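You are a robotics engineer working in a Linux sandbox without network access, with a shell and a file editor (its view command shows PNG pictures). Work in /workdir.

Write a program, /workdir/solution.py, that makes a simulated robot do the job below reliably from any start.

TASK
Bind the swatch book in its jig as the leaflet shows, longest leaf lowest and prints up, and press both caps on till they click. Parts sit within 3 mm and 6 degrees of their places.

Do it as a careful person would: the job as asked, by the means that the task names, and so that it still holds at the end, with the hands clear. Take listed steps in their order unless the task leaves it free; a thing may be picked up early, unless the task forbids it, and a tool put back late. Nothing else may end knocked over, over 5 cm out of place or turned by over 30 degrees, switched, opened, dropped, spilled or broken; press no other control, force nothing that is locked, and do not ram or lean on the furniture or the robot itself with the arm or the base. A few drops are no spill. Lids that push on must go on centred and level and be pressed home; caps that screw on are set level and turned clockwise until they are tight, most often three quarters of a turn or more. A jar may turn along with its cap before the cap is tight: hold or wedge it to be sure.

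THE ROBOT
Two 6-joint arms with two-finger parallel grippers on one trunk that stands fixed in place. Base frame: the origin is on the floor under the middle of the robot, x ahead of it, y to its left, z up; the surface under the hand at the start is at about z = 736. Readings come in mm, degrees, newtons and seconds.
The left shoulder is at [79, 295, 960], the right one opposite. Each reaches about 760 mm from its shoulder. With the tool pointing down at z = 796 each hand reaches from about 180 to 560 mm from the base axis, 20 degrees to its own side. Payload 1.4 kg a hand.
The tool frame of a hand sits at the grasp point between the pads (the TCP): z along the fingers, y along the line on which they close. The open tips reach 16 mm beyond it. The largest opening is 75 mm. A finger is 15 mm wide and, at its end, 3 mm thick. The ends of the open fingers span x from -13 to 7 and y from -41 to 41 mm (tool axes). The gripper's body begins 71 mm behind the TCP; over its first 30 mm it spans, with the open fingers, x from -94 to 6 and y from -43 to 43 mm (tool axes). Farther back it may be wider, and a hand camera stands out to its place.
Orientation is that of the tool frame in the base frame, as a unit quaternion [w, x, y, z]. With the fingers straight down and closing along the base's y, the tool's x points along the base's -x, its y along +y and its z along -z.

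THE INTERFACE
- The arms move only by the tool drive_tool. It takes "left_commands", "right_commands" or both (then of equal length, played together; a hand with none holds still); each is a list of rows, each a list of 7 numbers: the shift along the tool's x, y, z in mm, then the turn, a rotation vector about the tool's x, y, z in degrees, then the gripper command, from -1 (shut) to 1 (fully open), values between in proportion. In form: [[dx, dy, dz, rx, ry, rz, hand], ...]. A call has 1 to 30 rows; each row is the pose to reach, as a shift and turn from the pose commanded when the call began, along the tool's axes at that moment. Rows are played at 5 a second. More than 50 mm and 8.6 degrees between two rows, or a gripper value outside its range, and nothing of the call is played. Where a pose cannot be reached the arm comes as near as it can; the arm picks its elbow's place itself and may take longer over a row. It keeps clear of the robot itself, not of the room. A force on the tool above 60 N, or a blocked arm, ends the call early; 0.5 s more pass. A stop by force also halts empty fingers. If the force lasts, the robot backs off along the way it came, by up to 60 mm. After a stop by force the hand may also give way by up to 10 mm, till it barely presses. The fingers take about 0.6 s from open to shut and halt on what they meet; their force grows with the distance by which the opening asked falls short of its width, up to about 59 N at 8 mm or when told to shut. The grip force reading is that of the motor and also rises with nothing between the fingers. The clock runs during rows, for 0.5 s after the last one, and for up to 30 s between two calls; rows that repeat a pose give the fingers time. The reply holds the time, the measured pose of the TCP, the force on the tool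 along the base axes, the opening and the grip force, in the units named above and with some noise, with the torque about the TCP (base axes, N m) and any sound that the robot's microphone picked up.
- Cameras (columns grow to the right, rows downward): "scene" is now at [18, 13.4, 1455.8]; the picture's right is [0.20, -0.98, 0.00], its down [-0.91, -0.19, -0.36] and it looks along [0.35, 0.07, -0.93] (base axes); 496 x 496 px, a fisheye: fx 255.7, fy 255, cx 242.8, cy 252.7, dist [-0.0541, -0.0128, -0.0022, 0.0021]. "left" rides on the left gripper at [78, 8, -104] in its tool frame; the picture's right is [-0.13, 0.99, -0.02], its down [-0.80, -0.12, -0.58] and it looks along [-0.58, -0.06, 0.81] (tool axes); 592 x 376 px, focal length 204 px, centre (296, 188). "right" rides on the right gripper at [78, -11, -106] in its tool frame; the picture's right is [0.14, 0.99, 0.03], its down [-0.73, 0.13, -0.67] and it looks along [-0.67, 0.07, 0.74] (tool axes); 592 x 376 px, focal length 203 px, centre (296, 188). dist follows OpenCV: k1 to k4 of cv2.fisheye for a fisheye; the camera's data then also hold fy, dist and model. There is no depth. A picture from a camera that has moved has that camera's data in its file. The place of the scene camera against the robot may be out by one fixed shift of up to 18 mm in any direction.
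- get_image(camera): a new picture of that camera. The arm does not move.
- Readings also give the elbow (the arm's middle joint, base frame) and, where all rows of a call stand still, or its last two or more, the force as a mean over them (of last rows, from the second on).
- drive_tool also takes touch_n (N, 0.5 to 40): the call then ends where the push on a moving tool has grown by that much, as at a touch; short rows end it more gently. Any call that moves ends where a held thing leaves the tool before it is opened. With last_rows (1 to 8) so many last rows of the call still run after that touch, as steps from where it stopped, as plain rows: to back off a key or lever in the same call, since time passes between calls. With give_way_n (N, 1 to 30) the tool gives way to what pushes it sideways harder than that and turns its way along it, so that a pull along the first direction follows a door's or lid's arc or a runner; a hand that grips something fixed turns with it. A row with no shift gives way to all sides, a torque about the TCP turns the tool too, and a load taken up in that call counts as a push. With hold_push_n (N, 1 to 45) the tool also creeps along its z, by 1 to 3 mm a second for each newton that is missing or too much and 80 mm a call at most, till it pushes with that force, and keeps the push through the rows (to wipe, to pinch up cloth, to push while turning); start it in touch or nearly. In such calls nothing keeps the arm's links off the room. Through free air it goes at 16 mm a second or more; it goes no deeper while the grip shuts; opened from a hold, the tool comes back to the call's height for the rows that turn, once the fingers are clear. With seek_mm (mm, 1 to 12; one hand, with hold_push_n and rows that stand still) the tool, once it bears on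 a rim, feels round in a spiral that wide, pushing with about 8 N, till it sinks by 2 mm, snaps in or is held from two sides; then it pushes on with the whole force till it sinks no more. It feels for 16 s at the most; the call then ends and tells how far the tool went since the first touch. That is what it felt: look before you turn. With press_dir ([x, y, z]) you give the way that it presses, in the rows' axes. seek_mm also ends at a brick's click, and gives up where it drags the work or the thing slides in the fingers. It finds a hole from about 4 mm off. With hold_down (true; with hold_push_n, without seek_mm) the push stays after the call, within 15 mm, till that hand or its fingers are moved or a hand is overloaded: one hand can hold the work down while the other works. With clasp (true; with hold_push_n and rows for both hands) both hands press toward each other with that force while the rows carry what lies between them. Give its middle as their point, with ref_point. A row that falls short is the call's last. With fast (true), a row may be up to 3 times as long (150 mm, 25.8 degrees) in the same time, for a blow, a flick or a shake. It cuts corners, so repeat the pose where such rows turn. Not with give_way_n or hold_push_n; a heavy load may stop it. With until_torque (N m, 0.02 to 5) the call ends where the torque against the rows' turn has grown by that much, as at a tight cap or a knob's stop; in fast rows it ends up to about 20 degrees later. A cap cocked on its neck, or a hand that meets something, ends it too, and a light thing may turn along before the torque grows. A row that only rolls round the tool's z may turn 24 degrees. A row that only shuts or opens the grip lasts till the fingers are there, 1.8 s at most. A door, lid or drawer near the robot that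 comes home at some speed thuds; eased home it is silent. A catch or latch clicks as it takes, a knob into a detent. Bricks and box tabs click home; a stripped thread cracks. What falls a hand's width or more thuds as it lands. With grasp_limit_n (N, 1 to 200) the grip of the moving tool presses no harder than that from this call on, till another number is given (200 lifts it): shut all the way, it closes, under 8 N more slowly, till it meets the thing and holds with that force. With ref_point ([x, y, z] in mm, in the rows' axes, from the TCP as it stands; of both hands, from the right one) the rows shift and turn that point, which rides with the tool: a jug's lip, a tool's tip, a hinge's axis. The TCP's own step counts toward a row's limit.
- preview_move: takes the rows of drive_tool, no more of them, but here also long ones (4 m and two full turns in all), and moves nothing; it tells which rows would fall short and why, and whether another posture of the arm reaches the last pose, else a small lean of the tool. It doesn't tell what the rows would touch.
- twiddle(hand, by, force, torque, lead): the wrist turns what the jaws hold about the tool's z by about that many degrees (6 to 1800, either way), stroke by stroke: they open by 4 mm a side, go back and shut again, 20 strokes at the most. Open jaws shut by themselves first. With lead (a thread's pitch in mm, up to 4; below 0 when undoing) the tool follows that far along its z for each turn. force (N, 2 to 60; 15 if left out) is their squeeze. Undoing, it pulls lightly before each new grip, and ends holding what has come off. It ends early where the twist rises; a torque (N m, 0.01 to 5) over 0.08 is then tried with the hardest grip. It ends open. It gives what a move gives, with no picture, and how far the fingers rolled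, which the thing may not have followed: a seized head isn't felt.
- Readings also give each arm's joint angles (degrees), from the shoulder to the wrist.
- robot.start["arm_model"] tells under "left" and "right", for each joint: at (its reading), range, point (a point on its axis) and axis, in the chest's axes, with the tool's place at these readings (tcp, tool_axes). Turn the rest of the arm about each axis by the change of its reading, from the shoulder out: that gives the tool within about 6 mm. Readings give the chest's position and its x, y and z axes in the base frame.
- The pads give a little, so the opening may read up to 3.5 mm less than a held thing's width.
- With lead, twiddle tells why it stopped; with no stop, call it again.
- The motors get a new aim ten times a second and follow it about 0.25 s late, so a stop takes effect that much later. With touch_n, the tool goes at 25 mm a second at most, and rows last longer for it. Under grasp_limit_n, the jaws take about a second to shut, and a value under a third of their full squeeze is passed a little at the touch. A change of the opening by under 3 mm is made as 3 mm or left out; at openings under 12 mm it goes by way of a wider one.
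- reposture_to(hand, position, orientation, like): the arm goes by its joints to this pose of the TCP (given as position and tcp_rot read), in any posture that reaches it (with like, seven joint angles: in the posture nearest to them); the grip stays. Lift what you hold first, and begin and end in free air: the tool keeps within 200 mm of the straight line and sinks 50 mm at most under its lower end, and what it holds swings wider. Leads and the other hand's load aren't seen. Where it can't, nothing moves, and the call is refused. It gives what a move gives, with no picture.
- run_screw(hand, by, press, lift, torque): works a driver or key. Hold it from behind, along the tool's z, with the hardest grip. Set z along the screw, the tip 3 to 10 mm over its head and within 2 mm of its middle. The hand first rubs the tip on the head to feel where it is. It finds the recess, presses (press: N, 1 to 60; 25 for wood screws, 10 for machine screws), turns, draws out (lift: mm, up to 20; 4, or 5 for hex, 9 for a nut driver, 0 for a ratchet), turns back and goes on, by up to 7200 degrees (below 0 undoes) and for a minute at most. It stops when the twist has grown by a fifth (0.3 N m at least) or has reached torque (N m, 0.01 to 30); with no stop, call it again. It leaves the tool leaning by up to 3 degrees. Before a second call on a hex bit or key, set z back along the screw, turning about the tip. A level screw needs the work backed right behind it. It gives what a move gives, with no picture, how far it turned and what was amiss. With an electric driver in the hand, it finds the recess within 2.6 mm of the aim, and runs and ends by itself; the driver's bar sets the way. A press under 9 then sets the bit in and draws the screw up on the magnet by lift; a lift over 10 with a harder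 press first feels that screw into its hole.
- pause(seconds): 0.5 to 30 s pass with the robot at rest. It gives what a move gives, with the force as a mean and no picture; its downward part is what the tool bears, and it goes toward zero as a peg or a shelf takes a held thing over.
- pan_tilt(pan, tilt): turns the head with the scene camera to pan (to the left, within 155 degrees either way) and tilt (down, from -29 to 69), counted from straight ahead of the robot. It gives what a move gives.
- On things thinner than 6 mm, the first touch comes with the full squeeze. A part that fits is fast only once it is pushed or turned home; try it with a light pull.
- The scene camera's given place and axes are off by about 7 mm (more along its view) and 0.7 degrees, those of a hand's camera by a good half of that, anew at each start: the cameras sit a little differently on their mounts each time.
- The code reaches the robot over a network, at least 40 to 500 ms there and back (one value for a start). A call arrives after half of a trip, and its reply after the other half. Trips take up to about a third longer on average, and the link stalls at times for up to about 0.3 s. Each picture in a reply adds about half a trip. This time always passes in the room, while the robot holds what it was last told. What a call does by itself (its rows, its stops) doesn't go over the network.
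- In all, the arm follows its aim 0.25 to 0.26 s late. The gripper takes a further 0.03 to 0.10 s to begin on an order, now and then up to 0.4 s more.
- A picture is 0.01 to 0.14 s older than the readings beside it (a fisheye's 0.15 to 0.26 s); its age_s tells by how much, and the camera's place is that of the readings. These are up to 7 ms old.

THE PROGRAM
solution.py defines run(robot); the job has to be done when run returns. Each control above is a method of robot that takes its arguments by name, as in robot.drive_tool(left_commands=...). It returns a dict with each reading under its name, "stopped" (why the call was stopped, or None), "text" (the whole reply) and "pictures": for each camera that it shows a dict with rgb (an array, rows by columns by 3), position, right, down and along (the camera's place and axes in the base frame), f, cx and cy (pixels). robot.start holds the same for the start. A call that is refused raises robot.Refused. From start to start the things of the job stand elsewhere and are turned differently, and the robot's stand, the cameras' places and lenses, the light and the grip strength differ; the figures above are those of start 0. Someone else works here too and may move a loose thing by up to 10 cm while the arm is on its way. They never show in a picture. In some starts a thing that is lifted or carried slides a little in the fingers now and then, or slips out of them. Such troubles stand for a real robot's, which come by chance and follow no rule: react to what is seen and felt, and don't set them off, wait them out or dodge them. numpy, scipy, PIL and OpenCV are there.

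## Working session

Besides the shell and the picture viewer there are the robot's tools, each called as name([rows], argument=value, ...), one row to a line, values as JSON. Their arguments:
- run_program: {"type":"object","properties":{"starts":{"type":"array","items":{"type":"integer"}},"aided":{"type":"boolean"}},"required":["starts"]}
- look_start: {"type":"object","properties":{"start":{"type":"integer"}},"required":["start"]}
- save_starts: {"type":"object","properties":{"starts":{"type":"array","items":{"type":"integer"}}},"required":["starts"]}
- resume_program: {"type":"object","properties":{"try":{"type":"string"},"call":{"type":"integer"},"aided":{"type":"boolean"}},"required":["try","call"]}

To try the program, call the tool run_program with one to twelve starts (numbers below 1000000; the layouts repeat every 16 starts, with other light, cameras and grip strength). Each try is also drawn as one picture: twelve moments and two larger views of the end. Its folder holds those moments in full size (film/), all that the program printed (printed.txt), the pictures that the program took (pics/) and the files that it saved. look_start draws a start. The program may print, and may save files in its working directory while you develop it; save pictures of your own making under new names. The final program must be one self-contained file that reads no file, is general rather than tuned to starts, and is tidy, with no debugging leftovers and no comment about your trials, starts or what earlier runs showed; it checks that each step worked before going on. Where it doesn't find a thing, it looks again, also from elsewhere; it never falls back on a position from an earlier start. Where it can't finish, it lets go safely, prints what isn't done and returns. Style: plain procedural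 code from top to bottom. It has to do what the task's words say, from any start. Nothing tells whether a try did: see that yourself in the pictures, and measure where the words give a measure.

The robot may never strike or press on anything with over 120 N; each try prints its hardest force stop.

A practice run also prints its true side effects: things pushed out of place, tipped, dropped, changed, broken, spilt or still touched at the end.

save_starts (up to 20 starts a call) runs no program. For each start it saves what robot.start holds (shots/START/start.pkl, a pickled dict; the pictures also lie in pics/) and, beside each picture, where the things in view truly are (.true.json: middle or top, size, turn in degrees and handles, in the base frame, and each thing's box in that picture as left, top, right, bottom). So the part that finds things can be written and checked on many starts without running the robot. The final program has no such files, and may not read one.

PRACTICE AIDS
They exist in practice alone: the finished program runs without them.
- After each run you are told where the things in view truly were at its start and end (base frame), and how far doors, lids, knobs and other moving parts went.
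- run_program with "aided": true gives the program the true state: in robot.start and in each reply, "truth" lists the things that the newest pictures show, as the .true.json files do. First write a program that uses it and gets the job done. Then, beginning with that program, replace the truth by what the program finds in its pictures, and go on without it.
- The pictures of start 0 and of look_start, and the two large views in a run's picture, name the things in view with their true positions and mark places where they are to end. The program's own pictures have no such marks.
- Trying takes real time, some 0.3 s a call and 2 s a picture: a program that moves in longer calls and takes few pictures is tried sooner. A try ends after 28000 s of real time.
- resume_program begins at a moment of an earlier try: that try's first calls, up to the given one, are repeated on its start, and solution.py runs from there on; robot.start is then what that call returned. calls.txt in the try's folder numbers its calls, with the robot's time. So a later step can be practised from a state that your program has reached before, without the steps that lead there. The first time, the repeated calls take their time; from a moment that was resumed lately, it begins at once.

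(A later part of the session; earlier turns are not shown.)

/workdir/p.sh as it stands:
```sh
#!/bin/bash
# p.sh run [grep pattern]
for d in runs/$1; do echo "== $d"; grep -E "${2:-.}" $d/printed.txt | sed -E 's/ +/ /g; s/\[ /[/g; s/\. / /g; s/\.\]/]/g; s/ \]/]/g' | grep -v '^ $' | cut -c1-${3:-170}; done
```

run_program(starts=[2031,3008,3009,3010,3011,3012,3013,3014,3015,3016], aided=true)

```text
start 2031: the program ran to its end; ended at 1440 s after 754 calls; force stops 0; side effects: none; picture: runs/063_start2031/film.png
truly, at the start (base frame, mm): floral swatch leaf middle [529.0, 156.0, 757.0], turned -70.0 degrees; striped swatch leaf middle [421.0, -378.0, 757.0], turned 73.0 degrees; spotted swatch leaf middle [613.0, 187.0, 757.0], turned -70.0 degrees; zigzag swatch leaf middle [444.0, 126.0, 757.0], turned -70.0 degrees; title cover middle [510.0, -408.0, 757.0], turned -108.0 degrees; post cap middle [598.0, -326.0, 741.0], turned -83.0 degrees; post cap middle [389.0, -105.0, 741.0], turned -170.0 degrees; short leaf rest middle [465.0, -391.0, 744.0], turned -107.0 degrees
truly, at the end (base frame, mm): floral swatch leaf middle [535.0, -112.0, 751.0], turned -94.0 degrees; striped swatch leaf middle [537.0, -93.0, 755.0], turned -94.0 degrees; spotted swatch leaf middle [538.0, -75.0, 760.0], turned -94.0 degrees; zigzag swatch leaf middle [541.0, -56.0, 764.0], turned -92.0 degrees; title cover middle [541.0, -38.0, 768.0], turned -93.0 degrees; short leaf rest middle [465.0, -391.0, 744.0], turned -107.0 degrees

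start 3008: the program ran to its end; ended at 1367 s after 984 calls; force stops 0; side effects: none; picture: runs/063_start3008/film.png
truly, at the start (base frame, mm): floral swatch leaf middle [366.0, 336.0, 757.0], turned -69.0 degrees; striped swatch leaf middle [312.0, -208.0, 758.0], turned 80.0 degrees; spotted swatch leaf middle [452.0, 369.0, 753.0], turned -70.0 degrees; zigzag swatch leaf middle [281.0, 303.0, 741.0], turned -69.0 degrees; title cover middle [419.0, -199.0, 758.0], turned 99.0 degrees; post cap middle [290.0, -21.0, 744.0], turned -54.0 degrees; post cap middle [566.0, -248.0, 744.0], turned 26.0 degrees; back cover middle [381.0, 73.0, 764.0], turned -93.0 degrees; short leaf rest middle [377.0, -206.0, 746.0], turned -83.0 degrees; long leaf rest middle [405.0, 381.0, 745.0], turned -20.0 degrees; leaflet middle [716.0, 136.0, 864.0], turned -108.0 degrees
truly, at the end (base frame, mm): floral swatch leaf middle [380.0, 77.0, 754.0], turned -93.0 degrees; striped swatch leaf middle [381.0, 95.0, 758.0], turned -93.0 degrees; spotted swatch leaf middle [382.0, 114.0, 762.0], turned -93.0 degrees; zigzag swatch leaf middle [383.0, 133.0, 766.0], turned -93.0 degrees; title cover middle [384.0, 152.0, 771.0], turned -94.0 degrees; post cap middle [370.0, 180.0, 781.0], turned -13.0 degrees; post cap middle [401.0, 178.0, 781.0], turned 71.0 degrees; long leaf rest middle [401.0, 382.0, 745.0], turned -20.0 degrees; short leaf rest middle [377.0, -206.0, 746.0], turned -83.0 degrees

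start 3009: the program ran to its end; ended at 1374 s after 598 calls; force stops 0; side effects: none; picture: runs/063_start3009/film.png
truly, at the start (base frame, mm): floral swatch leaf middle [445.0, 367.0, 772.0], turned -82.0 degrees; striped swatch leaf middle [531.0, -214.0, 771.0], turned 94.0 degrees; spotted swatch leaf middle [536.0, 379.0, 772.0], turned -82.0 degrees; zigzag swatch leaf middle [354.0, 354.0, 772.0], turned -82.0 degrees; title cover middle [616.0, -205.0, 771.0], turned 96.0 degrees; post cap middle [529.0, 51.0, 755.0], turned 79.0 degrees; post cap middle [348.0, -33.0, 755.0], turned -95.0 degrees; long leaf rest middle [445.0, 367.0, 759.0], turned -82.0 degrees; short leaf rest middle [574.0, -211.0, 759.0], turned -86.0 degrees
truly, at the end (base frame, mm): floral swatch leaf middle [463.0, 87.0, 761.0], turned -85.0 degrees; striped swatch leaf middle [461.0, 104.0, 765.0], turned -86.0 degrees; spotted swatch leaf middle [460.0, 120.0, 769.0], turned -85.0 degrees; zigzag swatch leaf middle [459.0, 137.0, 772.0], turned -85.0 degrees; title cover middle [457.0, 154.0, 776.0], turned -85.0 degrees; post cap middle [469.0, 178.0, 785.0], turned -91.0 degrees; post cap middle [442.0, 175.0, 785.0], turned -37.0 degrees; long leaf rest middle [445.0, 367.0, 759.0], turned -82.0 degrees

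start 3010: the program ran to its end; ended at 1460 s after 1862 calls; force stops 0; side effects: none; picture: runs/063_start3010/film.png
truly, at the start (base frame, mm): floral swatch leaf middle [289.0, 464.0, 757.0], turned -73.0 degrees; striped swatch leaf middle [372.0, -198.0, 759.0], turned 75.0 degrees; spotted swatch leaf middle [375.0, 490.0, 754.0], turned -72.0 degrees; zigzag swatch leaf middle [202.0, 438.0, 750.0], turned -75.0 degrees; title cover middle [465.0, -223.0, 759.0], turned 68.0 degrees; post cap middle [443.0, 72.0, 744.0], turned -15.0 degrees; post cap middle [281.0, 13.0, 744.0], turned 123.0 degrees; long leaf rest middle [346.0, 455.0, 746.0], turned -108.0 degrees; short leaf rest middle [417.0, -210.0, 747.0], turned -105.0 degrees; back cover middle [371.0, 123.0, 760.0], turned -83.0 degrees
truly, at the end (base frame, mm): floral swatch leaf middle [370.0, 126.0, 750.0], turned -83.0 degrees; striped swatch leaf middle [368.0, 143.0, 754.0], turned -83.0 degrees; spotted swatch leaf middle [366.0, 161.0, 758.0], turned -84.0 degrees; zigzag swatch leaf middle [364.0, 178.0, 762.0], turned -84.0 degrees; title cover middle [362.0, 196.0, 766.0], turned -84.0 degrees; post cap middle [374.0, 222.0, 776.0], turned -63.0 degrees; post cap middle [345.0, 219.0, 776.0], turned 153.0 degrees; long leaf rest middle [382.0, 418.0, 746.0], turned -94.0 degrees; short leaf rest middle [416.0, -210.0, 747.0], turned -105.0 degrees

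start 3011: the program ran to its end; ended at 1469 s after 795 calls; force stops 0; side effects: none; picture: runs/063_start3011/film.png
truly, at the start (base frame, mm): floral swatch leaf middle [348.0, 452.0, 769.0], turned -90.0 degrees; striped swatch leaf middle [431.0, -168.0, 766.0], turned 96.0 degrees; spotted swatch leaf middle [441.0, 451.0, 769.0], turned -90.0 degrees; zigzag swatch leaf middle [255.0, 456.0, 769.0], turned -112.0 degrees; title cover middle [507.0, -180.0, 766.0], turned 77.0 degrees; post cap middle [336.0, -68.0, 752.0], turned -131.0 degrees; post cap middle [501.0, -87.0, 752.0], turned 106.0 degrees; back cover middle [415.0, 135.0, 768.0], turned -83.0 degrees; long leaf rest middle [348.0, 452.0, 756.0], turned -90.0 degrees; short leaf rest middle [466.0, -172.0, 755.0], turned -103.0 degrees
truly, at the end (base frame, mm): floral swatch leaf middle [414.0, 138.0, 758.0], turned -83.0 degrees; striped swatch leaf middle [412.0, 154.0, 762.0], turned -83.0 degrees; spotted swatch leaf middle [410.0, 170.0, 766.0], turned -83.0 degrees; zigzag swatch leaf middle [408.0, 188.0, 770.0], turned -83.0 degrees; title cover middle [407.0, 204.0, 774.0], turned -83.0 degrees; post cap middle [390.0, 225.0, 783.0], turned -179.0 degrees; post cap middle [417.0, 228.0, 783.0], turned -34.0 degrees; long leaf rest middle [350.0, 450.0, 756.0], turned -90.0 degrees

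start 3012: the program ran to its end; ended at 1435 s after 627 calls; force stops 0; side effects: none; picture: runs/063_start3012/film.png
truly, at the start (base frame, mm): floral swatch leaf middle [495.0, 236.0, 767.0], turned -95.0 degrees; striped swatch leaf middle [393.0, -297.0, 768.0], turned 93.0 degrees; spotted swatch leaf middle [590.0, 228.0, 767.0], turned -95.0 degrees; zigzag swatch leaf middle [394.0, 226.0, 767.0], turned -91.0 degrees; title cover middle [482.0, -295.0, 768.0], turned -87.0 degrees; post cap middle [417.0, -444.0, 752.0], turned 65.0 degrees; post cap middle [551.0, -132.0, 752.0], turned -157.0 degrees; back cover middle [488.0, -7.0, 772.0], turned -91.0 degrees; short leaf rest middle [439.0, -295.0, 755.0], turned -87.0 degrees; long leaf rest middle [495.0, 236.0, 755.0], turned -95.0 degrees
truly, at the end (base frame, mm): floral swatch leaf middle [489.0, -5.0, 762.0], turned -91.0 degrees; striped swatch leaf middle [489.0, 12.0, 765.0], turned -91.0 degrees; spotted swatch leaf middle [491.0, 31.0, 769.0], turned -90.0 degrees; zigzag swatch leaf middle [490.0, 48.0, 773.0], turned -91.0 degrees; title cover middle [491.0, 67.0, 777.0], turned -90.0 degrees; post cap middle [506.0, 92.0, 785.0], turned 109.0 degrees; post cap middle [477.0, 92.0, 787.0], turned -161.0 degrees; short leaf rest middle [439.0, -295.0, 755.0], turned -87.0 degrees; long leaf rest middle [495.0, 236.0, 755.0], turned -95.0 degrees

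start 3013: the program ran to its end; ended at 1305 s after 887 calls; force stops 0; side effects: none; picture: runs/063_start3013/film.png
truly, at the start (base frame, mm): floral swatch leaf middle [328.0, 395.0, 759.0], turned -92.0 degrees; striped swatch leaf middle [291.0, -244.0, 758.0], turned 78.0 degrees; spotted swatch leaf middle [424.0, 392.0, 759.0], turned -92.0 degrees; zigzag swatch leaf middle [234.0, 398.0, 759.0], turned -110.0 degrees; title cover middle [374.0, -262.0, 758.0], turned 90.0 degrees; post cap middle [619.0, -208.0, 743.0], turned -4.0 degrees; post cap middle [529.0, 33.0, 743.0], turned -134.0 degrees; back cover middle [390.0, 52.0, 759.0], turned -85.0 degrees; long leaf rest middle [328.0, 395.0, 747.0], turned -92.0 degrees; short leaf rest middle [334.0, -253.0, 746.0], turned -102.0 degrees; leaflet middle [685.0, 116.0, 870.0], turned -90.0 degrees
truly, at the end (base frame, mm): floral swatch leaf middle [390.0, 55.0, 749.0], turned -84.0 degrees; striped swatch leaf middle [388.0, 71.0, 753.0], turned -85.0 degrees; spotted swatch leaf middle [386.0, 90.0, 757.0], turned -85.0 degrees; zigzag swatch leaf middle [384.0, 107.0, 761.0], turned -85.0 degrees; title cover middle [383.0, 124.0, 765.0], turned -85.0 degrees; post cap middle [366.0, 147.0, 775.0], turned 165.0 degrees; post cap middle [394.0, 149.0, 775.0], turned 117.0 degrees; long leaf rest middle [328.0, 395.0, 747.0], turned -92.0 degrees; short leaf rest middle [333.0, -253.0, 746.0], turned -102.0 degrees

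start 3014: the program ran to its end; ended at 1491 s after 713 calls; force stops 0; side effects: none; picture: runs/063_start3014/film.png
truly, at the start (base frame, mm): floral swatch leaf middle [433.0, 346.0, 755.0], turned -106.0 degrees; striped swatch leaf middle [360.0, -192.0, 755.0], turned 97.0 degrees; spotted swatch leaf middle [519.0, 321.0, 755.0], turned -106.0 degrees; zigzag swatch leaf middle [336.0, 392.0, 755.0], turned -121.0 degrees; title cover middle [471.0, -172.0, 755.0], turned -88.0 degrees; post cap middle [398.0, -63.0, 741.0], turned -162.0 degrees; post cap middle [493.0, -291.0, 741.0], turned -6.0 degrees; back cover middle [452.0, 66.0, 757.0], turned -85.0 degrees; long leaf rest middle [433.0, 346.0, 743.0], turned -106.0 degrees; leaflet middle [661.0, 12.0, 863.0], turned -74.0 degrees; short leaf rest middle [423.0, -173.0, 743.0], turned -85.0 degrees
truly, at the end (base frame, mm): floral swatch leaf middle [451.0, 69.0, 747.0], turned -85.0 degrees; striped swatch leaf middle [448.0, 86.0, 751.0], turned -85.0 degrees; spotted swatch leaf middle [448.0, 104.0, 755.0], turned -84.0 degrees; zigzag swatch leaf middle [446.0, 121.0, 759.0], turned -85.0 degrees; title cover middle [444.0, 138.0, 763.0], turned -84.0 degrees; post cap middle [428.0, 161.0, 772.0], turned -72.0 degrees; post cap middle [455.0, 164.0, 772.0], turned -76.0 degrees; long leaf rest middle [435.0, 346.0, 743.0], turned -105.0 degrees; short leaf rest middle [423.0, -173.0, 743.0], turned -85.0 degrees

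start 3015: the program ran to its end; ended at 1263 s after 560 calls; force stops 0; side effects: none; picture: runs/063_start3015/film.png
truly, at the start (base frame, mm): floral swatch leaf middle [390.0, 205.0, 753.0], turned -84.0 degrees; striped swatch leaf middle [365.0, -394.0, 754.0], turned 124.0 degrees; spotted swatch leaf middle [476.0, 214.0, 753.0], turned -84.0 degrees; zigzag swatch leaf middle [327.0, 161.0, 753.0], turned -75.0 degrees; title cover middle [451.0, -346.0, 754.0], turned 125.0 degrees; post cap middle [361.0, -201.0, 739.0], turned -78.0 degrees; post cap middle [610.0, -286.0, 739.0], turned 99.0 degrees; short leaf rest middle [414.0, -375.0, 742.0], turned -54.0 degrees; long leaf rest middle [408.0, 185.0, 741.0], turned -74.0 degrees
truly, at the end (base frame, mm): floral swatch leaf middle [432.0, -63.0, 745.0], turned -86.0 degrees; striped swatch leaf middle [431.0, -46.0, 748.0], turned -86.0 degrees; spotted swatch leaf middle [431.0, -30.0, 752.0], turned -86.0 degrees; zigzag swatch leaf middle [430.0, -14.0, 756.0], turned -86.0 degrees; title cover middle [428.0, 3.0, 759.0], turned -86.0 degrees; post cap middle [414.0, 25.0, 769.0], turned 115.0 degrees; post cap middle [440.0, 26.0, 769.0], turned 146.0 degrees; short leaf rest middle [417.0, -370.0, 742.0], turned -53.0 degrees; long leaf rest middle [407.0, 185.0, 741.0], turned -74.0 degrees

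start 3016: the program ran to its end; ended at 1312 s after 528 calls; force stops 0; side effects: none; picture: runs/063_start3016/film.png
truly, at the start (base frame, mm): floral swatch leaf middle [493.0, 255.0, 761.0], turned -102.0 degrees; striped swatch leaf middle [477.0, -331.0, 760.0], turned 72.0 degrees; spotted swatch leaf middle [577.0, 237.0, 761.0], turned -102.0 degrees; zigzag swatch leaf middle [409.0, 274.0, 761.0], turned -102.0 degrees; title cover middle [556.0, -381.0, 760.0], turned -131.0 degrees; post cap middle [582.0, -497.0, 745.0], turned -155.0 degrees; post cap middle [548.0, -194.0, 745.0], turned -3.0 degrees; short leaf rest middle [519.0, -355.0, 748.0], turned -126.0 degrees; back cover middle [471.0, -61.0, 760.0], turned -88.0 degrees; long leaf rest middle [493.0, 255.0, 748.0], turned -102.0 degrees
truly, at the end (base frame, mm): floral swatch leaf middle [472.0, -57.0, 751.0], turned -89.0 degrees; striped swatch leaf middle [471.0, -40.0, 755.0], turned -89.0 degrees; spotted swatch leaf middle [471.0, -23.0, 758.0], turned -89.0 degrees; zigzag swatch leaf middle [469.0, -7.0, 762.0], turned -89.0 degrees; title cover middle [469.0, 10.0, 766.0], turned -89.0 degrees; post cap middle [482.0, 34.0, 776.0], turned -93.0 degrees; post cap middle [455.0, 33.0, 776.0], turned 9.0 degrees; short leaf rest middle [515.0, -353.0, 748.0], turned -127.0 degrees; long leaf rest middle [496.0, 255.0, 748.0], turned -103.0 degrees
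```

```bash
cd /workdir; ./p.sh '063_*' '^[A-Za-z]|REPLY' 150 | head -150
```

```text
== runs/063_start2031
#580 REPLY ['heard: snap']
#736 REPLY ['heard: snap']
The book is bound, and both caps have clicked.
== runs/063_start3008
#62 REPLY ["left hand out of reach, approached as far as the arm can: row 1 (row 1: the arm can't take that pose from this posture; short by 0.0 mm an
floral leaf: the arm fell short
striped leaf: not where it was expected
#725 REPLY ['heard: snap']
#969 REPLY ['heard: snap']
The book is bound, and both caps have clicked.
== runs/063_start3009
#492 REPLY ['heard: snap']
#581 REPLY ['heard: snap']
The book is bound, and both caps have clicked.
== runs/063_start3010
zigzag leaf: not where it was expected
#604 REPLY ["stopped in row 29 (left hand): the arm was blocked (arm near the robot's body); the commanded pose is now the measured one"]
zigzag leaf: stopped in row 29 (left hand): the arm was blocked (arm near the robot's body); the commanded pose is now the measured one
#1780 REPLY ['heard: snap']
#1847 REPLY ['heard: snap']
The book is bound, and both caps have clicked.
== runs/063_start3011
#704 REPLY ['heard: snap']
#780 REPLY ['heard: snap']
The book is bound, and both caps have clicked.
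== runs/063_start3012
#488 REPLY ['heard: snap']
#602 REPLY ['heard: snap']
The book is bound, and both caps have clicked.
== runs/063_start3013
#783 REPLY ['heard: snap']
#871 REPLY ['heard: snap']
The book is bound, and both caps have clicked.
== runs/063_start3014
#560 REPLY ['heard: snap']
#694 REPLY ['heard: snap']
The book is bound, and both caps have clicked.
== runs/063_start3015
#462 REPLY ['heard: snap']
#531 REPLY ['heard: snap']
The book is bound, and both caps have clicked.
== runs/063_start3016
#418 REPLY ['heard: snap']
#501 REPLY ['heard: snap']
The book is bound, and both caps have clicked.
```

View /workdir/runs/063_start3010/film.png

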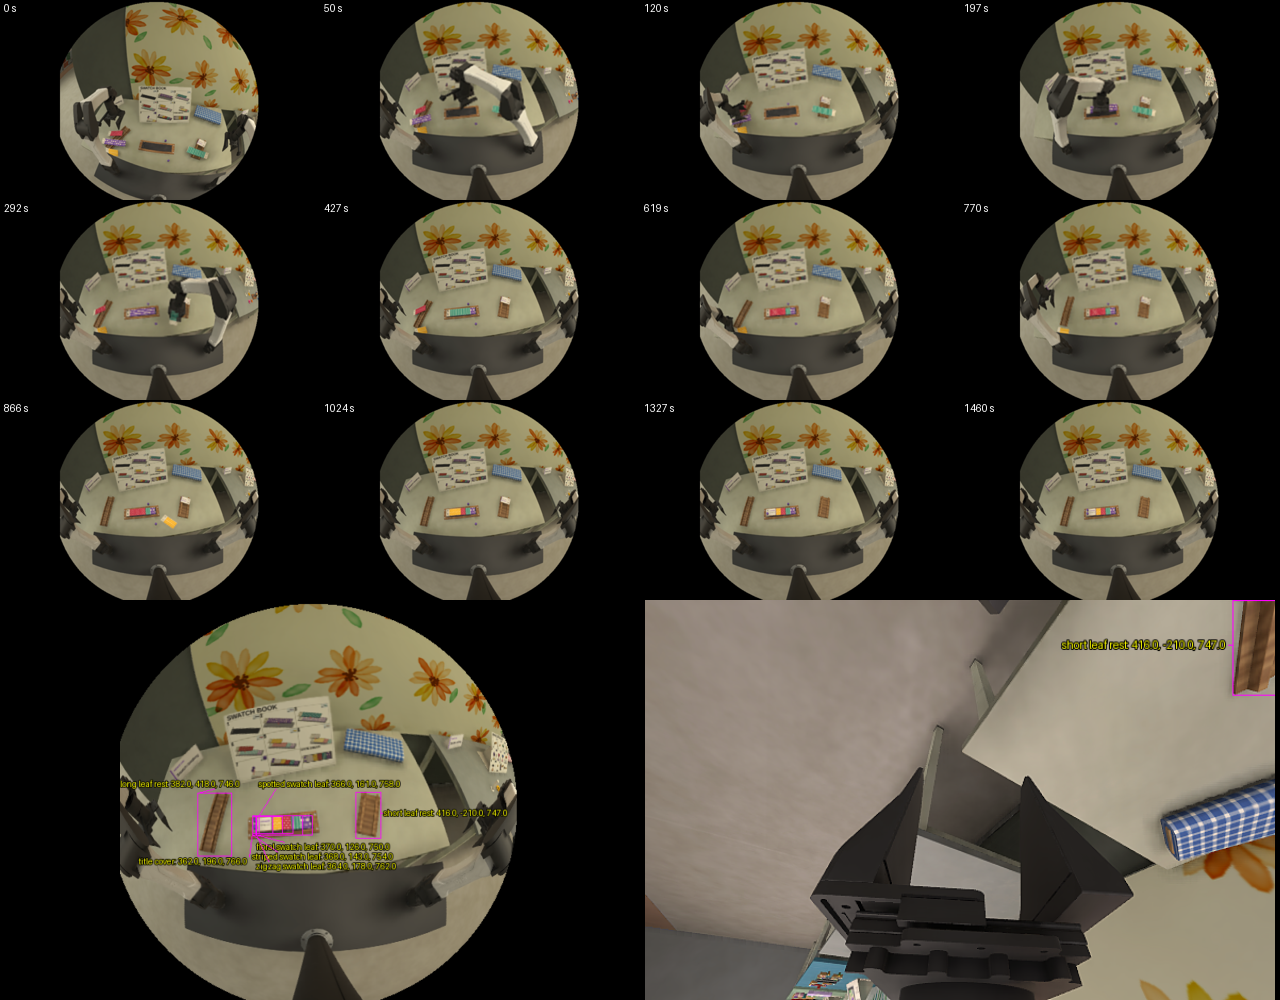

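```bash
cd /workdir && ./p.sh '063_start3010' . 170 | head -120
```

```text
== runs/063_start3010
#10 jig view right 0.903
#12 jig view right 0.927
#15 jig view right 0.796
#17 jig view right 0.957
#17 mount 0.974 [-8.66 -1.68 6.13]
#23 jig view left 0.924
#25 jig view left 1
#27 jig view left 0.976
#29 jig view left 0.981
#29 mount 1 [6.12 -0.14 -4.14]
#29 calib [1.35 -0.05 -1.55 3.77 0.69 -0.84 0.49 -1.25 1.16 -0.6 -0.59 1.44 6.73 11.85 -12.21 0.06] 0.735
#31 cover [95.7 -0.2 0 0 0 -0] 0.986 1
#33 tips [96.68 -0.18] 0.771 True
#33 CHECKPOINT floral leaf
#37 scene floral leaf [(1.18, array([320., 352])), (1.01, array([252., 563])), (0.89, array([328., 327])), (0.83, array([245., 588])), (0.7, array([335., 302]))]
#42 found floral leaf 0.633 [253.2 556.7 761.5 -4 2.7 107.4]
#47 found floral leaf 0.566 [253.9 558.6 772 0.2 -0.5 107.3]
#53 found floral leaf 0.949 [250.2 565.5 775.7 0.9 -0.5 107.6]
#59 take left [-42.7 0 10.9 179.3 0 15.7] 0.977 [251.2 565.7 773.4 1.5 -0.5 107.5]
#65 hover [3.5 4.3 -12.7 -1.9 0.9 -0.3] taps 3 elbow 136
#66 hover [5.6 8.9 -13.5 -2.5 1.1 -0.5] taps 0 elbow 136
#68 high -0.176 [0.3 -0.9 0.3 0 0.5 0] 7.44 0.5
#69 width 54 53.2
#78 hover [3.3 3.9 -12.4 -1.7 0.5 -0.2] taps 3 elbow 136
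#79 hover [4.9 8.7 -12.9 -2.8 0.7 -0.4] taps 0 elbow 136
#81 high -1.64 [-0.5 -1.6 1.6 0.1 0.1 0.2] 2.44 0.5
#86 hover [3.5 4.3 -9.6 -2 0.6 -0.4] taps 2 elbow 136
#89 hover [4.4 7.5 -10 -2.6 1 -0.5] taps 2 elbow 136
#90 hover [4.1 6.5 -9.8 -2.3 0.7 -0.5] taps 0 elbow 136
#92 high 0.117 [0.4 -0.6 -0 -0.2 0.1 -0.1] 2.44 -0.318
#93 width 54 54.9
#95 held [-0.4 1 -0 -0.1 0 0.9]
#98 tips [96.88 0.02] 0.791 True
#103 hover [-1.2 1.5 2.2 -0.5 0.7 0.1] taps 2 elbow 107
#107 hover [-1.2 -2.1 2.8 -1.3 0.7 0] taps 3 elbow 107
#108 hover [-1.1 -1.5 2.9 -1.2 0.6 0] taps 0 elbow 107
#110 entered [0.1 0.5 -7.1 -0.6 -0.1 -0.1]
#112 down -1.36
#112 hover [0.3 0.8 0 -0.2 0.2 -0.1] taps 0 elbow 108
#116 bound floral leaf 0.904 [-0.1 0.5 -1.8 0.3 -0.5 -0.2] 1.02
#116 tips [96.77 -0.28] 0.785 True
#116 CHECKPOINT striped leaf
#120 scene striped leaf [(1.39, array([355., -273])), (1.12, array([400., -87])), (0.93, array([347., -298])), (0.8, array([405., -62])), (0.68, array([340., -323]))]
#123 found striped leaf 1 [349 -271.4 764.8 -2.2 -0.8 -103.5]
#127 spots 112
#137 take right [-32.7 0 10.8 179.3 0 15.7] 0.953 [349.5 -270.5 764.8 -2 -0.4 -103.6]
#142 hover [-1 -6.1 -11.9 1.9 -0.4 0.4] taps 2 elbow 110
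#143 hover [-2.8 -5.4 -11.5 1.5 -1 0.3] taps 0 elbow 110
#145 high -1.41 [-0 1.2 1.5 -0.8 0.7 -0.1] 2.44 0.5
#146 width 54 54.9
#148 held [-1.4 -0.7 2.1 0.1 0.3 -1.1]
#159 found striped leaf 0.988 [223 -5.6 741.3 1.1 -0.4 112.4]
#416 spots 99
#426 take left [-45.4 0 14.2 177.3 0 31.3] 0.97 [222.7 -8.3 752 -0 0.5 112.2]
#431 hover [-0.4 -3.1 -15.6 -0.1 -1.2 0.2] taps 2 elbow 47
#432 hover [-2.7 0.4 -15.3 -0.9 -1.9 -0.3] taps 0 elbow 47
#434 high 1.28 [0.4 -0.6 -1.3 -0.8 -0.5 -0.4] 0.5 2.5
#435 width 53.6 54.9
#437 held [-0.3 0.8 -0.5 -0 0.1 0.8]
#440 tips [96.57 -0.08] 0.82 True
#451 hover [-3 -0.4 7.8 -1 0.7 0.1] taps 7 elbow 99
#455 hover [-2.7 -3.3 8.6 -2.2 0.6 -0.1] taps 3 elbow 99
#456 hover [-3.3 -3.6 8.2 -2.3 0.7 0.2] taps 0 elbow 99
#458 entered [0.4 0.6 -6.2 -0.9 -0.5 0.1]
#460 down -0.528
#460 hover [0.4 0.8 0 -0 0.1 -0] taps 0 elbow 100
#464 bound striped leaf 0.891 [0.2 0.7 -1.5 -0.2 -0.3 -0] 1.02
#464 tips [96.81 0.18] 0.784 True
#464 CHECKPOINT spotted leaf
#468 scene spotted leaf [(1.16, array([340., 534])), (0.94, array([414., 396])), (0.81, array([331., 559])), (0.77, array([467., 418])), (0.77, array([358., 390]))]
#471 found spotted leaf 0.916 [346.6 557.5 752.2 -1.8 1.3 108.1]
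#474 take left [-20 0 11.7 180 0 0] 0.888 [348 559 755.1 0.3 6.7 107.6]
#478 hover [1 5.7 -12.5 -3 1.5 0.4] taps 1 elbow 102
#480 high -0.276 [0.6 -0.7 0.3 -0.8 -0.4 0.9] 0.5 2.5
#481 width 54 54.9
#483 held [-0.6 0.5 1 -0 -0.4 1.2]
#486 tips [97.21 0.18] 0.508 True
#492 hover [-2.1 -0.1 6.4 -0.7 0.2 -1.4] taps 3 elbow 117
#495 hover [-2.5 -3.7 6.6 -1.6 0.2 -0.2] taps 2 elbow 117
#502 hover [-1 -4 6.4 -1.7 6.5 0.9] taps 6 elbow 117
#512 hover [-2.8 -0.3 4.8 -0.6 0.3 -0.3] taps 7 elbow 114
#513 hover [-1.6 -2.9 5.7 -1.6 -0.5 0.2] taps 0 elbow 114
#515 entered [-0.6 -0.2 -7.3 -0.3 -1.3 0.1]
#517 down -1.11
#517 hover [0.3 0.7 0 -0.3 -0.5 -0.1] taps 0 elbow 116
#521 bound spotted leaf 0.869 [-0.5 0.1 -2 -0.8 1.9 -0.3] 1.02
#521 tips [96.55 -0.29] 0.861 True
#521 CHECKPOINT zigzag leaf
#525 scene zigzag leaf [(1.22, array([183., 475])), (1.05, array([213., 358])), (0.87, array([192., 502])), (0.87, array([259., 394])), (0.7, array([278., 397]))]
#542 found zigzag leaf 0.93 [176.5 485.8 755.9 -14.2 -18.6 106.8]
#545 pushes 90 0 30 59.7 12.8 0
#545 pushes 90 0 30 59.7 28.7 0
#546 pushes 270 0 30 97.4 3.5e-10 0
#546 pushes 270 0 30 97.4 28.7 0
#549 pushes 0 0 50 14.4 0.00563 0
#549 pushes 0 0 50 14.4 28.7 0
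#574 pushes 180 0 50 45 0 0
#574 pushes 180 0 50 45 28.7 0
#574 pushes 270 0 50 106.8 3.5e-10 0
#574 pushes 270 0 50 106.8 28.7 0
#577 pushes 0 -25 70 35.7 0.00563 0
#577 pushes 0 -25 70 35.7 28.7 0
#580 pushes 180 25 70 18.8 0 0
#580 pushes 180 25 70 18.8 28.7 0
#590 pushes 180 -25 70 60.7 0 0
#590 pushes 180 -25 70 60.7 28.7 0
#598 leaf quality 0.365
#598 SETBACK not where it was expected
zigzag leaf: not where it was expected
#604 REPLY ["stopped in row 29 (left hand): the arm was blocked (arm near the robot's body); the commanded pose is now the measured one"]
#604 SETBACK stopped in row 29 (left hand): the arm was blocked (arm near the robot's body); the commanded pose is now the measured one
zigzag leaf: stopped in row 29 (left hand): the arm was blocked (arm near the robot's body); the commanded pose is now the measured one
#620 found zigzag leaf 0.93 [176.8 486.4 756.8 -14 -19.5 106.5]
#623 pushes 90 0 30 59.8 9.63 0
#623 pushes 90 0 30 59.8 29.1 0
#625 pushes 270 0 30 97.3 7.36e-13 0
#625 pushes 270 0 30 97.3 29.1 0
#628 pushes 0 0 50 14.3 0.00425 1
#628 pushes 0 0 50 14.3 29.1 0
```

```bash
cd /workdir && cat dev/leaves.py
```

```text
# ---------------------------------------------------------------- the leaves

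BITE = 0.7  # how far the fingertips are to reach below a leaf
RAIL = 27.0  # a rest's rails lie this far from the middle of a leaf on it


def middle_of(job, name):
    return np.array([job["size"] * (HEAD - LEAVES[name][0] / 2), 0, 0])


def outline_of(job, name, depth):
    return job["size"] * oblong(HEAD - LEAVES[name][0], HEAD, HALF, -depth)


def seat(job, name):
    """Where a leaf belongs, in the jig's frame."""
    return raised(job["book"], job["size"] * (COVER_THICK + THICK * (1 + list(LEAVES).index(name))))


def leaf_guesses(job, name, last):
    """Where a leaf may lie, likeliest first. Wood about it speaks for its rest."""
    if last is not None:
        yield last
    middle = middle_of(job, name)
    boxes = leaf_boxes(name, job["size"]) + [("wood", middle[0] - 45, middle[0] + 45, -60, 60, 0.4)]
    found = match(survey(job), boxes, job["table"] + 18, (FRONT, 720), (-580, 580), range(0, 360, 4), count=25)
    found = cheapest((doubt(job, put(T, middle), 590) - score, T) for score, T in found)[:5]
    say('scene', name, [(round(float(-cost), 2), T[:2, 3].round()) for cost, T in found])  #D
    yield from (T for cost, T in found if cost < found[0][0] + 0.35)


def find_leaf(job, name, last):
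    """Pose of a leaf, and the view that shows it."""
    for guess in leaf_guesses(job, name, last):
        middle = put(guess, middle_of(job, name))
        arm = nearest_arm(job, middle)
        for height in 100, 60:
            view = look_down(job, arm, middle, heading_of(guess), height, 30 + middle_of(job, name)[0])
            place, quality = spot_leaf(view, name, job["size"], middle, 60)
            say('found', name, quality, six(place))  #D
            if quality > 0.7:
                return place, view
        job["searched"].append(middle)
    raise Setback("not found")


def leaf_grips(job, name):
    """(cost, tool pose in the leaf's frame, whether the camera then looks down through the holes), cheapest first."""
    middle, grips = -middle_of(job, name)[0], []
    stations = [(back, 0) for back in (20, 30, 40, 50, middle) if back < 2 * middle]
    stations += [(middle, roll) for roll in (4, -4, 8, -8)]
    for (back, roll), turn, pitch in itertools.product(stations, (0, 180), range(-30, 31, 5)):
        depth = BITE + job["size"] * (THICK + HALF * np.sin(np.radians(abs(roll))))
        cost = max(back - 40, (40 - back) * middle / 35) / 10 + abs(pitch - 9) / 5 + abs(roll) + turn / 30
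        sees_holes = turn == roll == 0 and pitch >= -10 and back <= 50
        grips.append((cost, tool_at((-back, 0, -depth), turn, pitch, roll), sees_holes))
    return cheapest(grips)


def blindness(job, arm, hover, grip):
    """The cost of not seeing the far corners of the jig past a leaf that hovers at this pose in the jig's frame."""
    camera = grip @ arm["mount"]
    rays = put(inv(hover), END) - camera[:3, 3]
    crossings = camera[:3, 3] - rays * camera[2, 3] / rays[:, 2:]
    past_leaf = (abs(crossings[:, :2]) > job["size"] * np.array([HEAD, HALF]) + 6).any(1)
    return 2 * sum(~(past_leaf & shows_end(arm["lens"], inv(hover @ camera) @ pose((4, 0, 0))))) ** 2


def binding_grips(job, name):
    """(cost, arm, grip, tilt of the leaf about its length) with which the leaf can be brought over the posts."""
    ways = []
    for arm, (cost, grip, sees_holes) in itertools.product(job["arms"], leaf_grips(job, name)):
        choices = []
        for tilt in range(-10, 11, 2):
            hover = tips(job) @ pose((0, 0, HOVER + THICK), (tilt, 0, 0))
            if sees_holes and reaches(arm, job["jig"] @ seat(job, name) @ pose(turn=(tilt, 0, 0)) @ grip, 3.5):
                extra = abs(tilt) / 1.5 + strain(arm, job["jig"] @ hover @ grip) + blindness(job, arm, hover, grip)
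                choices.append((cost + extra, arm, grip, tilt))
        ways += cheapest(choices)[:1]
    return cheapest(ways)


def lies_low(job, place):
    return place[2, 3] < job["table"] + 13


def on_book(job, T):
    return (abs(put(inv(job["jig"]) @ T, (0, 0, TIP))[:2]) < (BOARD_X, BOARD_Y)).all()


def sidestep(job, view, place, grip):
    """(cost, shift across the leaf) that keeps the open fingers off what stands beside a leaf on the table."""
    return min((abs(y) / 2 + crowding(job, view, place @ pose((0, y, 0)) @ grip, HALF * job["size"]), y)
               for y in (0, 2, -2, 4, -4))


def hindrance(job, arm, name, place, view, grip):
    """Extra cost of a grip: on a flat top a slanted finger gets little hold, and on a rest the rails are in its way."""
    cost = shunned(job, place @ grip) + strain(arm, place @ grip) * 0.8
    if lies_low(job, place) or on_book(job, place @ grip):
        cost += 0.6 * (heel(grip) + 3 * HALF * abs(grip[2, 1])) ** 2
        return cost + (sidestep(job, view, place, grip)[0] if lies_low(job, place) else 0)
    from_middle = abs(put(grip, TIP_CORNERS.mean(0)) - middle_of(job, name))[0]
    return cost + 3 * (abs(from_middle - RAIL * job["size"]) < 15)


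def rated(job, name, place, view, ways):
    """Of ways (cost, arm, grip, ...), those that will do for the leaf where it lies, cheapest first."""
    ways = [(hindrance(job, arm, name, place, view, grip), cost, arm, grip, *more)
            for cost, arm, grip, *more in ways if works_at(arm, place @ grip)]
    return cheapest((extra + cost, *way) for extra, cost, *way in ways if extra < 17)


def leaf_picks(job, name, place, view):
    grips = [(cost, arm, grip) for cost, grip, _ in leaf_grips(job, name) for arm in job["arms"]]
    return rated(job, name, place, view, grips)


def plan_leaf(job, name, place, view):
    """(arm, grip, tilt, spot): the leaf goes onto the posts with that tilt, or else to a spot for a new grip."""
    binding = binding_grips(job, name)
    direct = rated(job, name, place, view, binding)
    ways = first(1, ((*way, None) for way in direct if unhindered(way[1], place @ way[2])))
    if binding and (not ways or ways[0][0] > binding[0][0] + 7):
        picks = first(40, (pick for pick in leaf_picks(job, name, place, view) if unhindered(pick[1], place @ pick[2])))
        relays, binding = [], cheapest((cost + 0.6 * heel(way[1]) ** 2, *way) for cost, *way in binding)
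        for extra, spot in picks and bare_spots(job, outline_of(job, name, THICK), range(-45, 46, 15)):
            onward = first(1, (way for way in binding if reaches(way[1], spot @ way[2], 7)))
            fitting = first(1, (pick for pick in picks if onward and works_at(pick[1], spot @ pick[2])))
            relays += [(4 + extra + pick[0] + way[0], spot, pick, way) for pick in fitting for way in onward]
        ways += first(1, ((cost, *pick[1:], 0, spot) for cost, spot, pick, way in cheapest(relays)
                          if unhindered(pick[1], spot @ pick[2]) and unhindered(way[1], spot @ way[2])))
    return cheapest(ways)[0][1:] if ways else None


def see_leaf(job, view, name, guess, least, held=False):
    seen, quality = leaf_near(view, name, job["size"], inv(view["pose"]) @ guess, held)
    if quality < least:
        say('leaf quality', quality)  #D
        raise Setback("not where it was expected")
    return view["pose"] @ seen


def leaf_tracker(job, arm, name, grip, least=0.6):
    """A function that tells by the hand's camera where a tool pose lies that is given in the leaf's frame."""
    return lambda T: see_leaf(job, look(job, arm), name, T @ inv(grip), least) @ grip


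def purchases(job, view, T, near, resting):
    """(cost, fingertips' place, run-up) for a push along x from a leaf's middle T: behind its edge, or bearing on it."""
    behind = 0 if resting else occupied(job, view, T, -near - np.arange(5, 25), range(-10, 11))
    back = put(levelled(T), (-15, 0, 0)) - T[:3, 3]
    return [(min(behind, 15 + behind / 3), put(T, (-near, 0, -6 if resting else -3.5 - 10 * abs(T[2, 1]))) + back, 10),
            (15 + 40 * norm(T[2, :2]), put(T, (near - 14, 0, -10)), 0)]


def pushes(job, name, place, view):
    """(cost, fingertips' place, heading, distance) of pushes after which a leaf may be gripped.

    On a rest it goes along the rails. On the table it should meet nothing and stay near the jig; pushed at its end, it
    can veer away from what it lies against."""
    resting, middle = not lies_low(job, place) and place[2, 2] > 0.995, middle_of(job, name)
    halves = job["size"] * np.array([LEAVES[name][0] / 2, HALF])
    hide(view["tinted"], pixels(view, put(inv(view["pose"]) @ place, outline_of(job, name, 0))), 4)
    moves = [(90, 0, 30), (270, 0, 30)]
    if not resting or on_book(job, place @ pose(middle)):
        moves += [(turn, 0, 50) for turn in (0, 90, 180, 270)]
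    if not resting:
        moves += itertools.product((0, 180), (25, -25), [70])
    for turn, veer, distance in moves:
        T = place @ pose(middle, turn * UP)
        near, wide = halves[::-1] if turn % 180 else halves
        way = levelled(T) @ pose(turn=veer * UP)
        goal = pose(distance * way[:3, 0]) @ levelled(place)
        if put(goal, middle)[0] < FRONT - 25:
            continue
        cost = next((cost for cost, arm, grip in leaf_picks(job, name, goal, view) if unhindered(arm, goal @ grip)), 45)
        if not resting:
            before, after = (abs(put(inv(job["jig"]) @ X, middle)[1]) for X in (place, goal))
            cost += 2 * occupied(job, view, way, near + np.arange(5, distance), np.arange(-wide, wide))
            cost += max(0, after - max(before, 120)) / 2 + abs(veer) / 4
        for extra, point, run_up in purchases(job, view, T, near, resting):
            repeats = sum(norm((put(other, TIP * UP) - point)[:2]) < 10 for other in job["tried"])
            say('pushes', turn, veer, distance, cost, extra, repeats)  #D
            yield cost + extra + 14 * repeats, point, heading_of(way), distance + run_up


def push_leaf(job, name, place, view):
    """Shift a leaf that can't be gripped where it lies with the shut fingers. Returns its new place."""
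    slants = list(itertools.product(range(0, 360, 30), range(-30, 31, 15), range(-50, 51, 10)))
    choices = [(cost + abs(turn % 180 - 90) / 30 + abs(pitch) / 8 + abs(roll) / 20,
                tool_at(point, heading + turn, pitch, roll), put(pose(turn=heading * UP), (distance, 0, 0)))
               for cost, point, heading, distance in pushes(job, name, place, view) for turn, pitch, roll in slants]
    arm, T, shift = best_reach(job, choices, np.eye(4))
    T = raised(T, heel(T))
    shove(job, arm, T, leaf_tracker(job, arm, name, inv(place) @ T, 0.45), shift)
    return pose(shift) @ place


def gauge(job, arm):
    """Pinch a leaf, whose width tells the size of the set."""
    job["widths"].append(pinch(arm, 2 * HALF * job["size"], 25))
    set_size(job, np.median(job["widths"]) / (2 * HALF))


def take_leaf(job, arm, name, place, view, grip):
    """Pick a leaf up by its long edges. Distances in pictures go by the set's size, which a first grip gauges."""
    job["tried"].append(place @ grip)
    floor, extra, slack, aside = BITE + heel(grip), 0.5, 1.5, 0
    if lies_low(job, place):
        grip, floor, extra, aside = raised(grip, floor), 0.5, 2.5, sidestep(job, view, place, grip)[1]
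    elif on_book(job, place @ grip):
        grip, floor, slack = raised(grip, floor + 0.6), 0, 0.6
    aim = pose((0, aside, 0)) @ grip
    see = leaf_tracker(job, arm, name, aim)
    grip_to(arm, 2 * HALF * job["size"] + 14)
    go(job, arm, raised(place @ aim, 45))
    T = see(place @ aim)
    say('take', arm['hand'], six(aim), LOG[-1]['q'], six(T @ inv(aim)))  #D
    if not job["widths"]:
        close_in(arm, raised(T, -2), leaf_tracker(job, arm, name, raised(aim, -2)), 2.3, floor + 5)
        gauge(job, arm)
        let_go(arm, 15)
        T = see(T)
    close_in(arm, T, see, slack, floor, extra)
    gauge(job, arm)
    lift(arm, inv(grip))
    see_held_leaf(job, arm, name)
    say('held', six(grip @ arm['held']))  #D


def see_held_leaf(job, arm, name):
    """A view in which the held leaf is measured anew and then masked out."""
    view = look(job, arm)
    place = see_leaf(job, view, name, tool(arm) @ arm["held"], 0.5, held=True)
    arm["held"] = inv(tool(arm)) @ place
    hide(view["clear"], pixels(view, put(inv(view["pose"]) @ place, outline_of(job, name, THICK / 2))), 4)
    return view


def thread_leaf(job, arm, name, tilt):
    """Lower the held leaf over the posts, square it, and let go of it with the fingers just clear of the stack."""
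    def see(_):
        see_jig(job, arm, see_held_leaf(job, arm, name))
        T = arm["jig"] @ goal @ inv(arm["held"])
        say(' down', above(arm, T))  #D
        return raised(T, above(arm, T))

    lead_on(job, arm, pose((0, 0, THICK + abs(tilt) / 8 - 0.5), (tilt, 0, 0)), lambda: see_held_leaf(job, arm, name))
    below = max(0, -put(inv(arm["held"]), TIP_CORNERS)[:, 2].min() - THICK)
    height = min(seat(job, name)[2, 3] + 2.5 + below + abs(tilt) / 2, tips(job)[2, 3] - 3)
    goal = pose((*job["home"][:2], height), (0, 0, job["home"][2])) @ pose(turn=(tilt, 0, 0))
    move(arm, arm["jig"] @ goal @ inv(arm["held"]))
    take_aim(arm, None, see, 1.2, 2)
    let_go(arm)


def is_bound(job, name):
    """Whether the leaf lies flat on the stack with its holes round the posts."""
    for view in views_of_posts(job):
        seen, quality = leaf_near(view, name, job["size"], view["jig"] @ seat(job, name))
        off = inv(view["jig"] @ seat(job, name)) @ seen
        say('bound', name, quality, six(off), job["size"])  #D
        if quality > 0.6 and norm(off[:2, 3]) < 13 and off[2, 3] < 7 and norm(turn_of(off)) < 5:
            job["leaves"] += 1
            shift_book(job, *(inv(view["jig"]) @ seen)[:2, 3])
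            see_tips(job, view, 3)
            return True
    return False


def bind_leaf(job, name):
    """Step by step: push a leaf clear or pass it on as needed, lower it over the posts, and see that it is there."""
    place, job["tried"], job["searched"], fumbles = None, [], [], 0
    for _ in range(20):
        try:
            place, view = find_leaf(job, name, free_hands(job, place))
            if norm((place - job["jig"] @ seat(job, name))[:2, 3]) < 10 and is_bound(job, name):
                return
            plan = plan_leaf(job, name, place, view) if fumbles < 2 else None
            fumbles = 0 if plan is None else fumbles + 1
            if plan is None:
                place = push_leaf(job, name, place, view)
                continue
            arm, grip, tilt, spot = plan
            take_leaf(job, arm, name, place, view, grip)
            fumbles = 0
            if spot is not None:
                put_down(job, arm, spot)
                place = spot
                continue
            thread_leaf(job, arm, name, tilt)
            place = job["jig"] @ seat(job, name)
            if is_bound(job, name):
                return
        except Setback as setback:
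            say('SETBACK', setback)  #D
            print(f"{name}: {setback}")
    raise Setback(f"the {name} could not be bound")


def askew(job):
    """How far the middle of the most skewed leaf lies beside the back cover's centre line."""
    view, size = inspect(job, put(job["book"], (-140, 0, 20)), 55, 35), job["size"]
    cover = view["jig"] @ raised(job["book"], 0.7 * COVER_THICK)
    job["book"] = job["book"] @ pose(turn=UP * find_skew(view, cover, -view["wood"], 100, 200, size * COVER_Y, 8))
    offsets = []
    for name, (length, colour) in list(LEAVES.items())[:3]:
        tail = size * (length - HEAD)
        skew = find_skew(view, view["jig"] @ seat(job, name), soft(view, colour), tail - 30, tail - 2, size * HALF, 4.5)
        offsets.append(abs(np.radians(skew) * middle_of(job, name)[0]))
    say('askew', np.array(offsets), heading_of(job["book"]))  #D
    return max(offsets)


def pinch_stack(job):
    """Even up the long leaves by pinching them together just above the back cover."""
    arm = straddle(job, seat(job, "spotted leaf") @ pose((-112 * job["size"], 0, 0)), 2.6 * THICK * job["size"])
    grip_to(arm, 0, grasp_limit_n=15)
    say('stack width', arm['width'])  #D
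    let_go(arm, 18)


def square_stack(job):
    """Whether the leaves lie square on the back cover, after evening them up as often as it takes."""
    job["tried"] = []
    for tolerance in 1.6, 1.8, 2.0, 2.3, 2.6, 2.8:
        try:
            free_hands(job, None)
            if askew(job) < tolerance:
                return True
            pinch_stack(job)
        except Setback as setback:
            say('SETBACK', setback)  #D
            print(f"squaring the leaves: {setback}")
    return False
```

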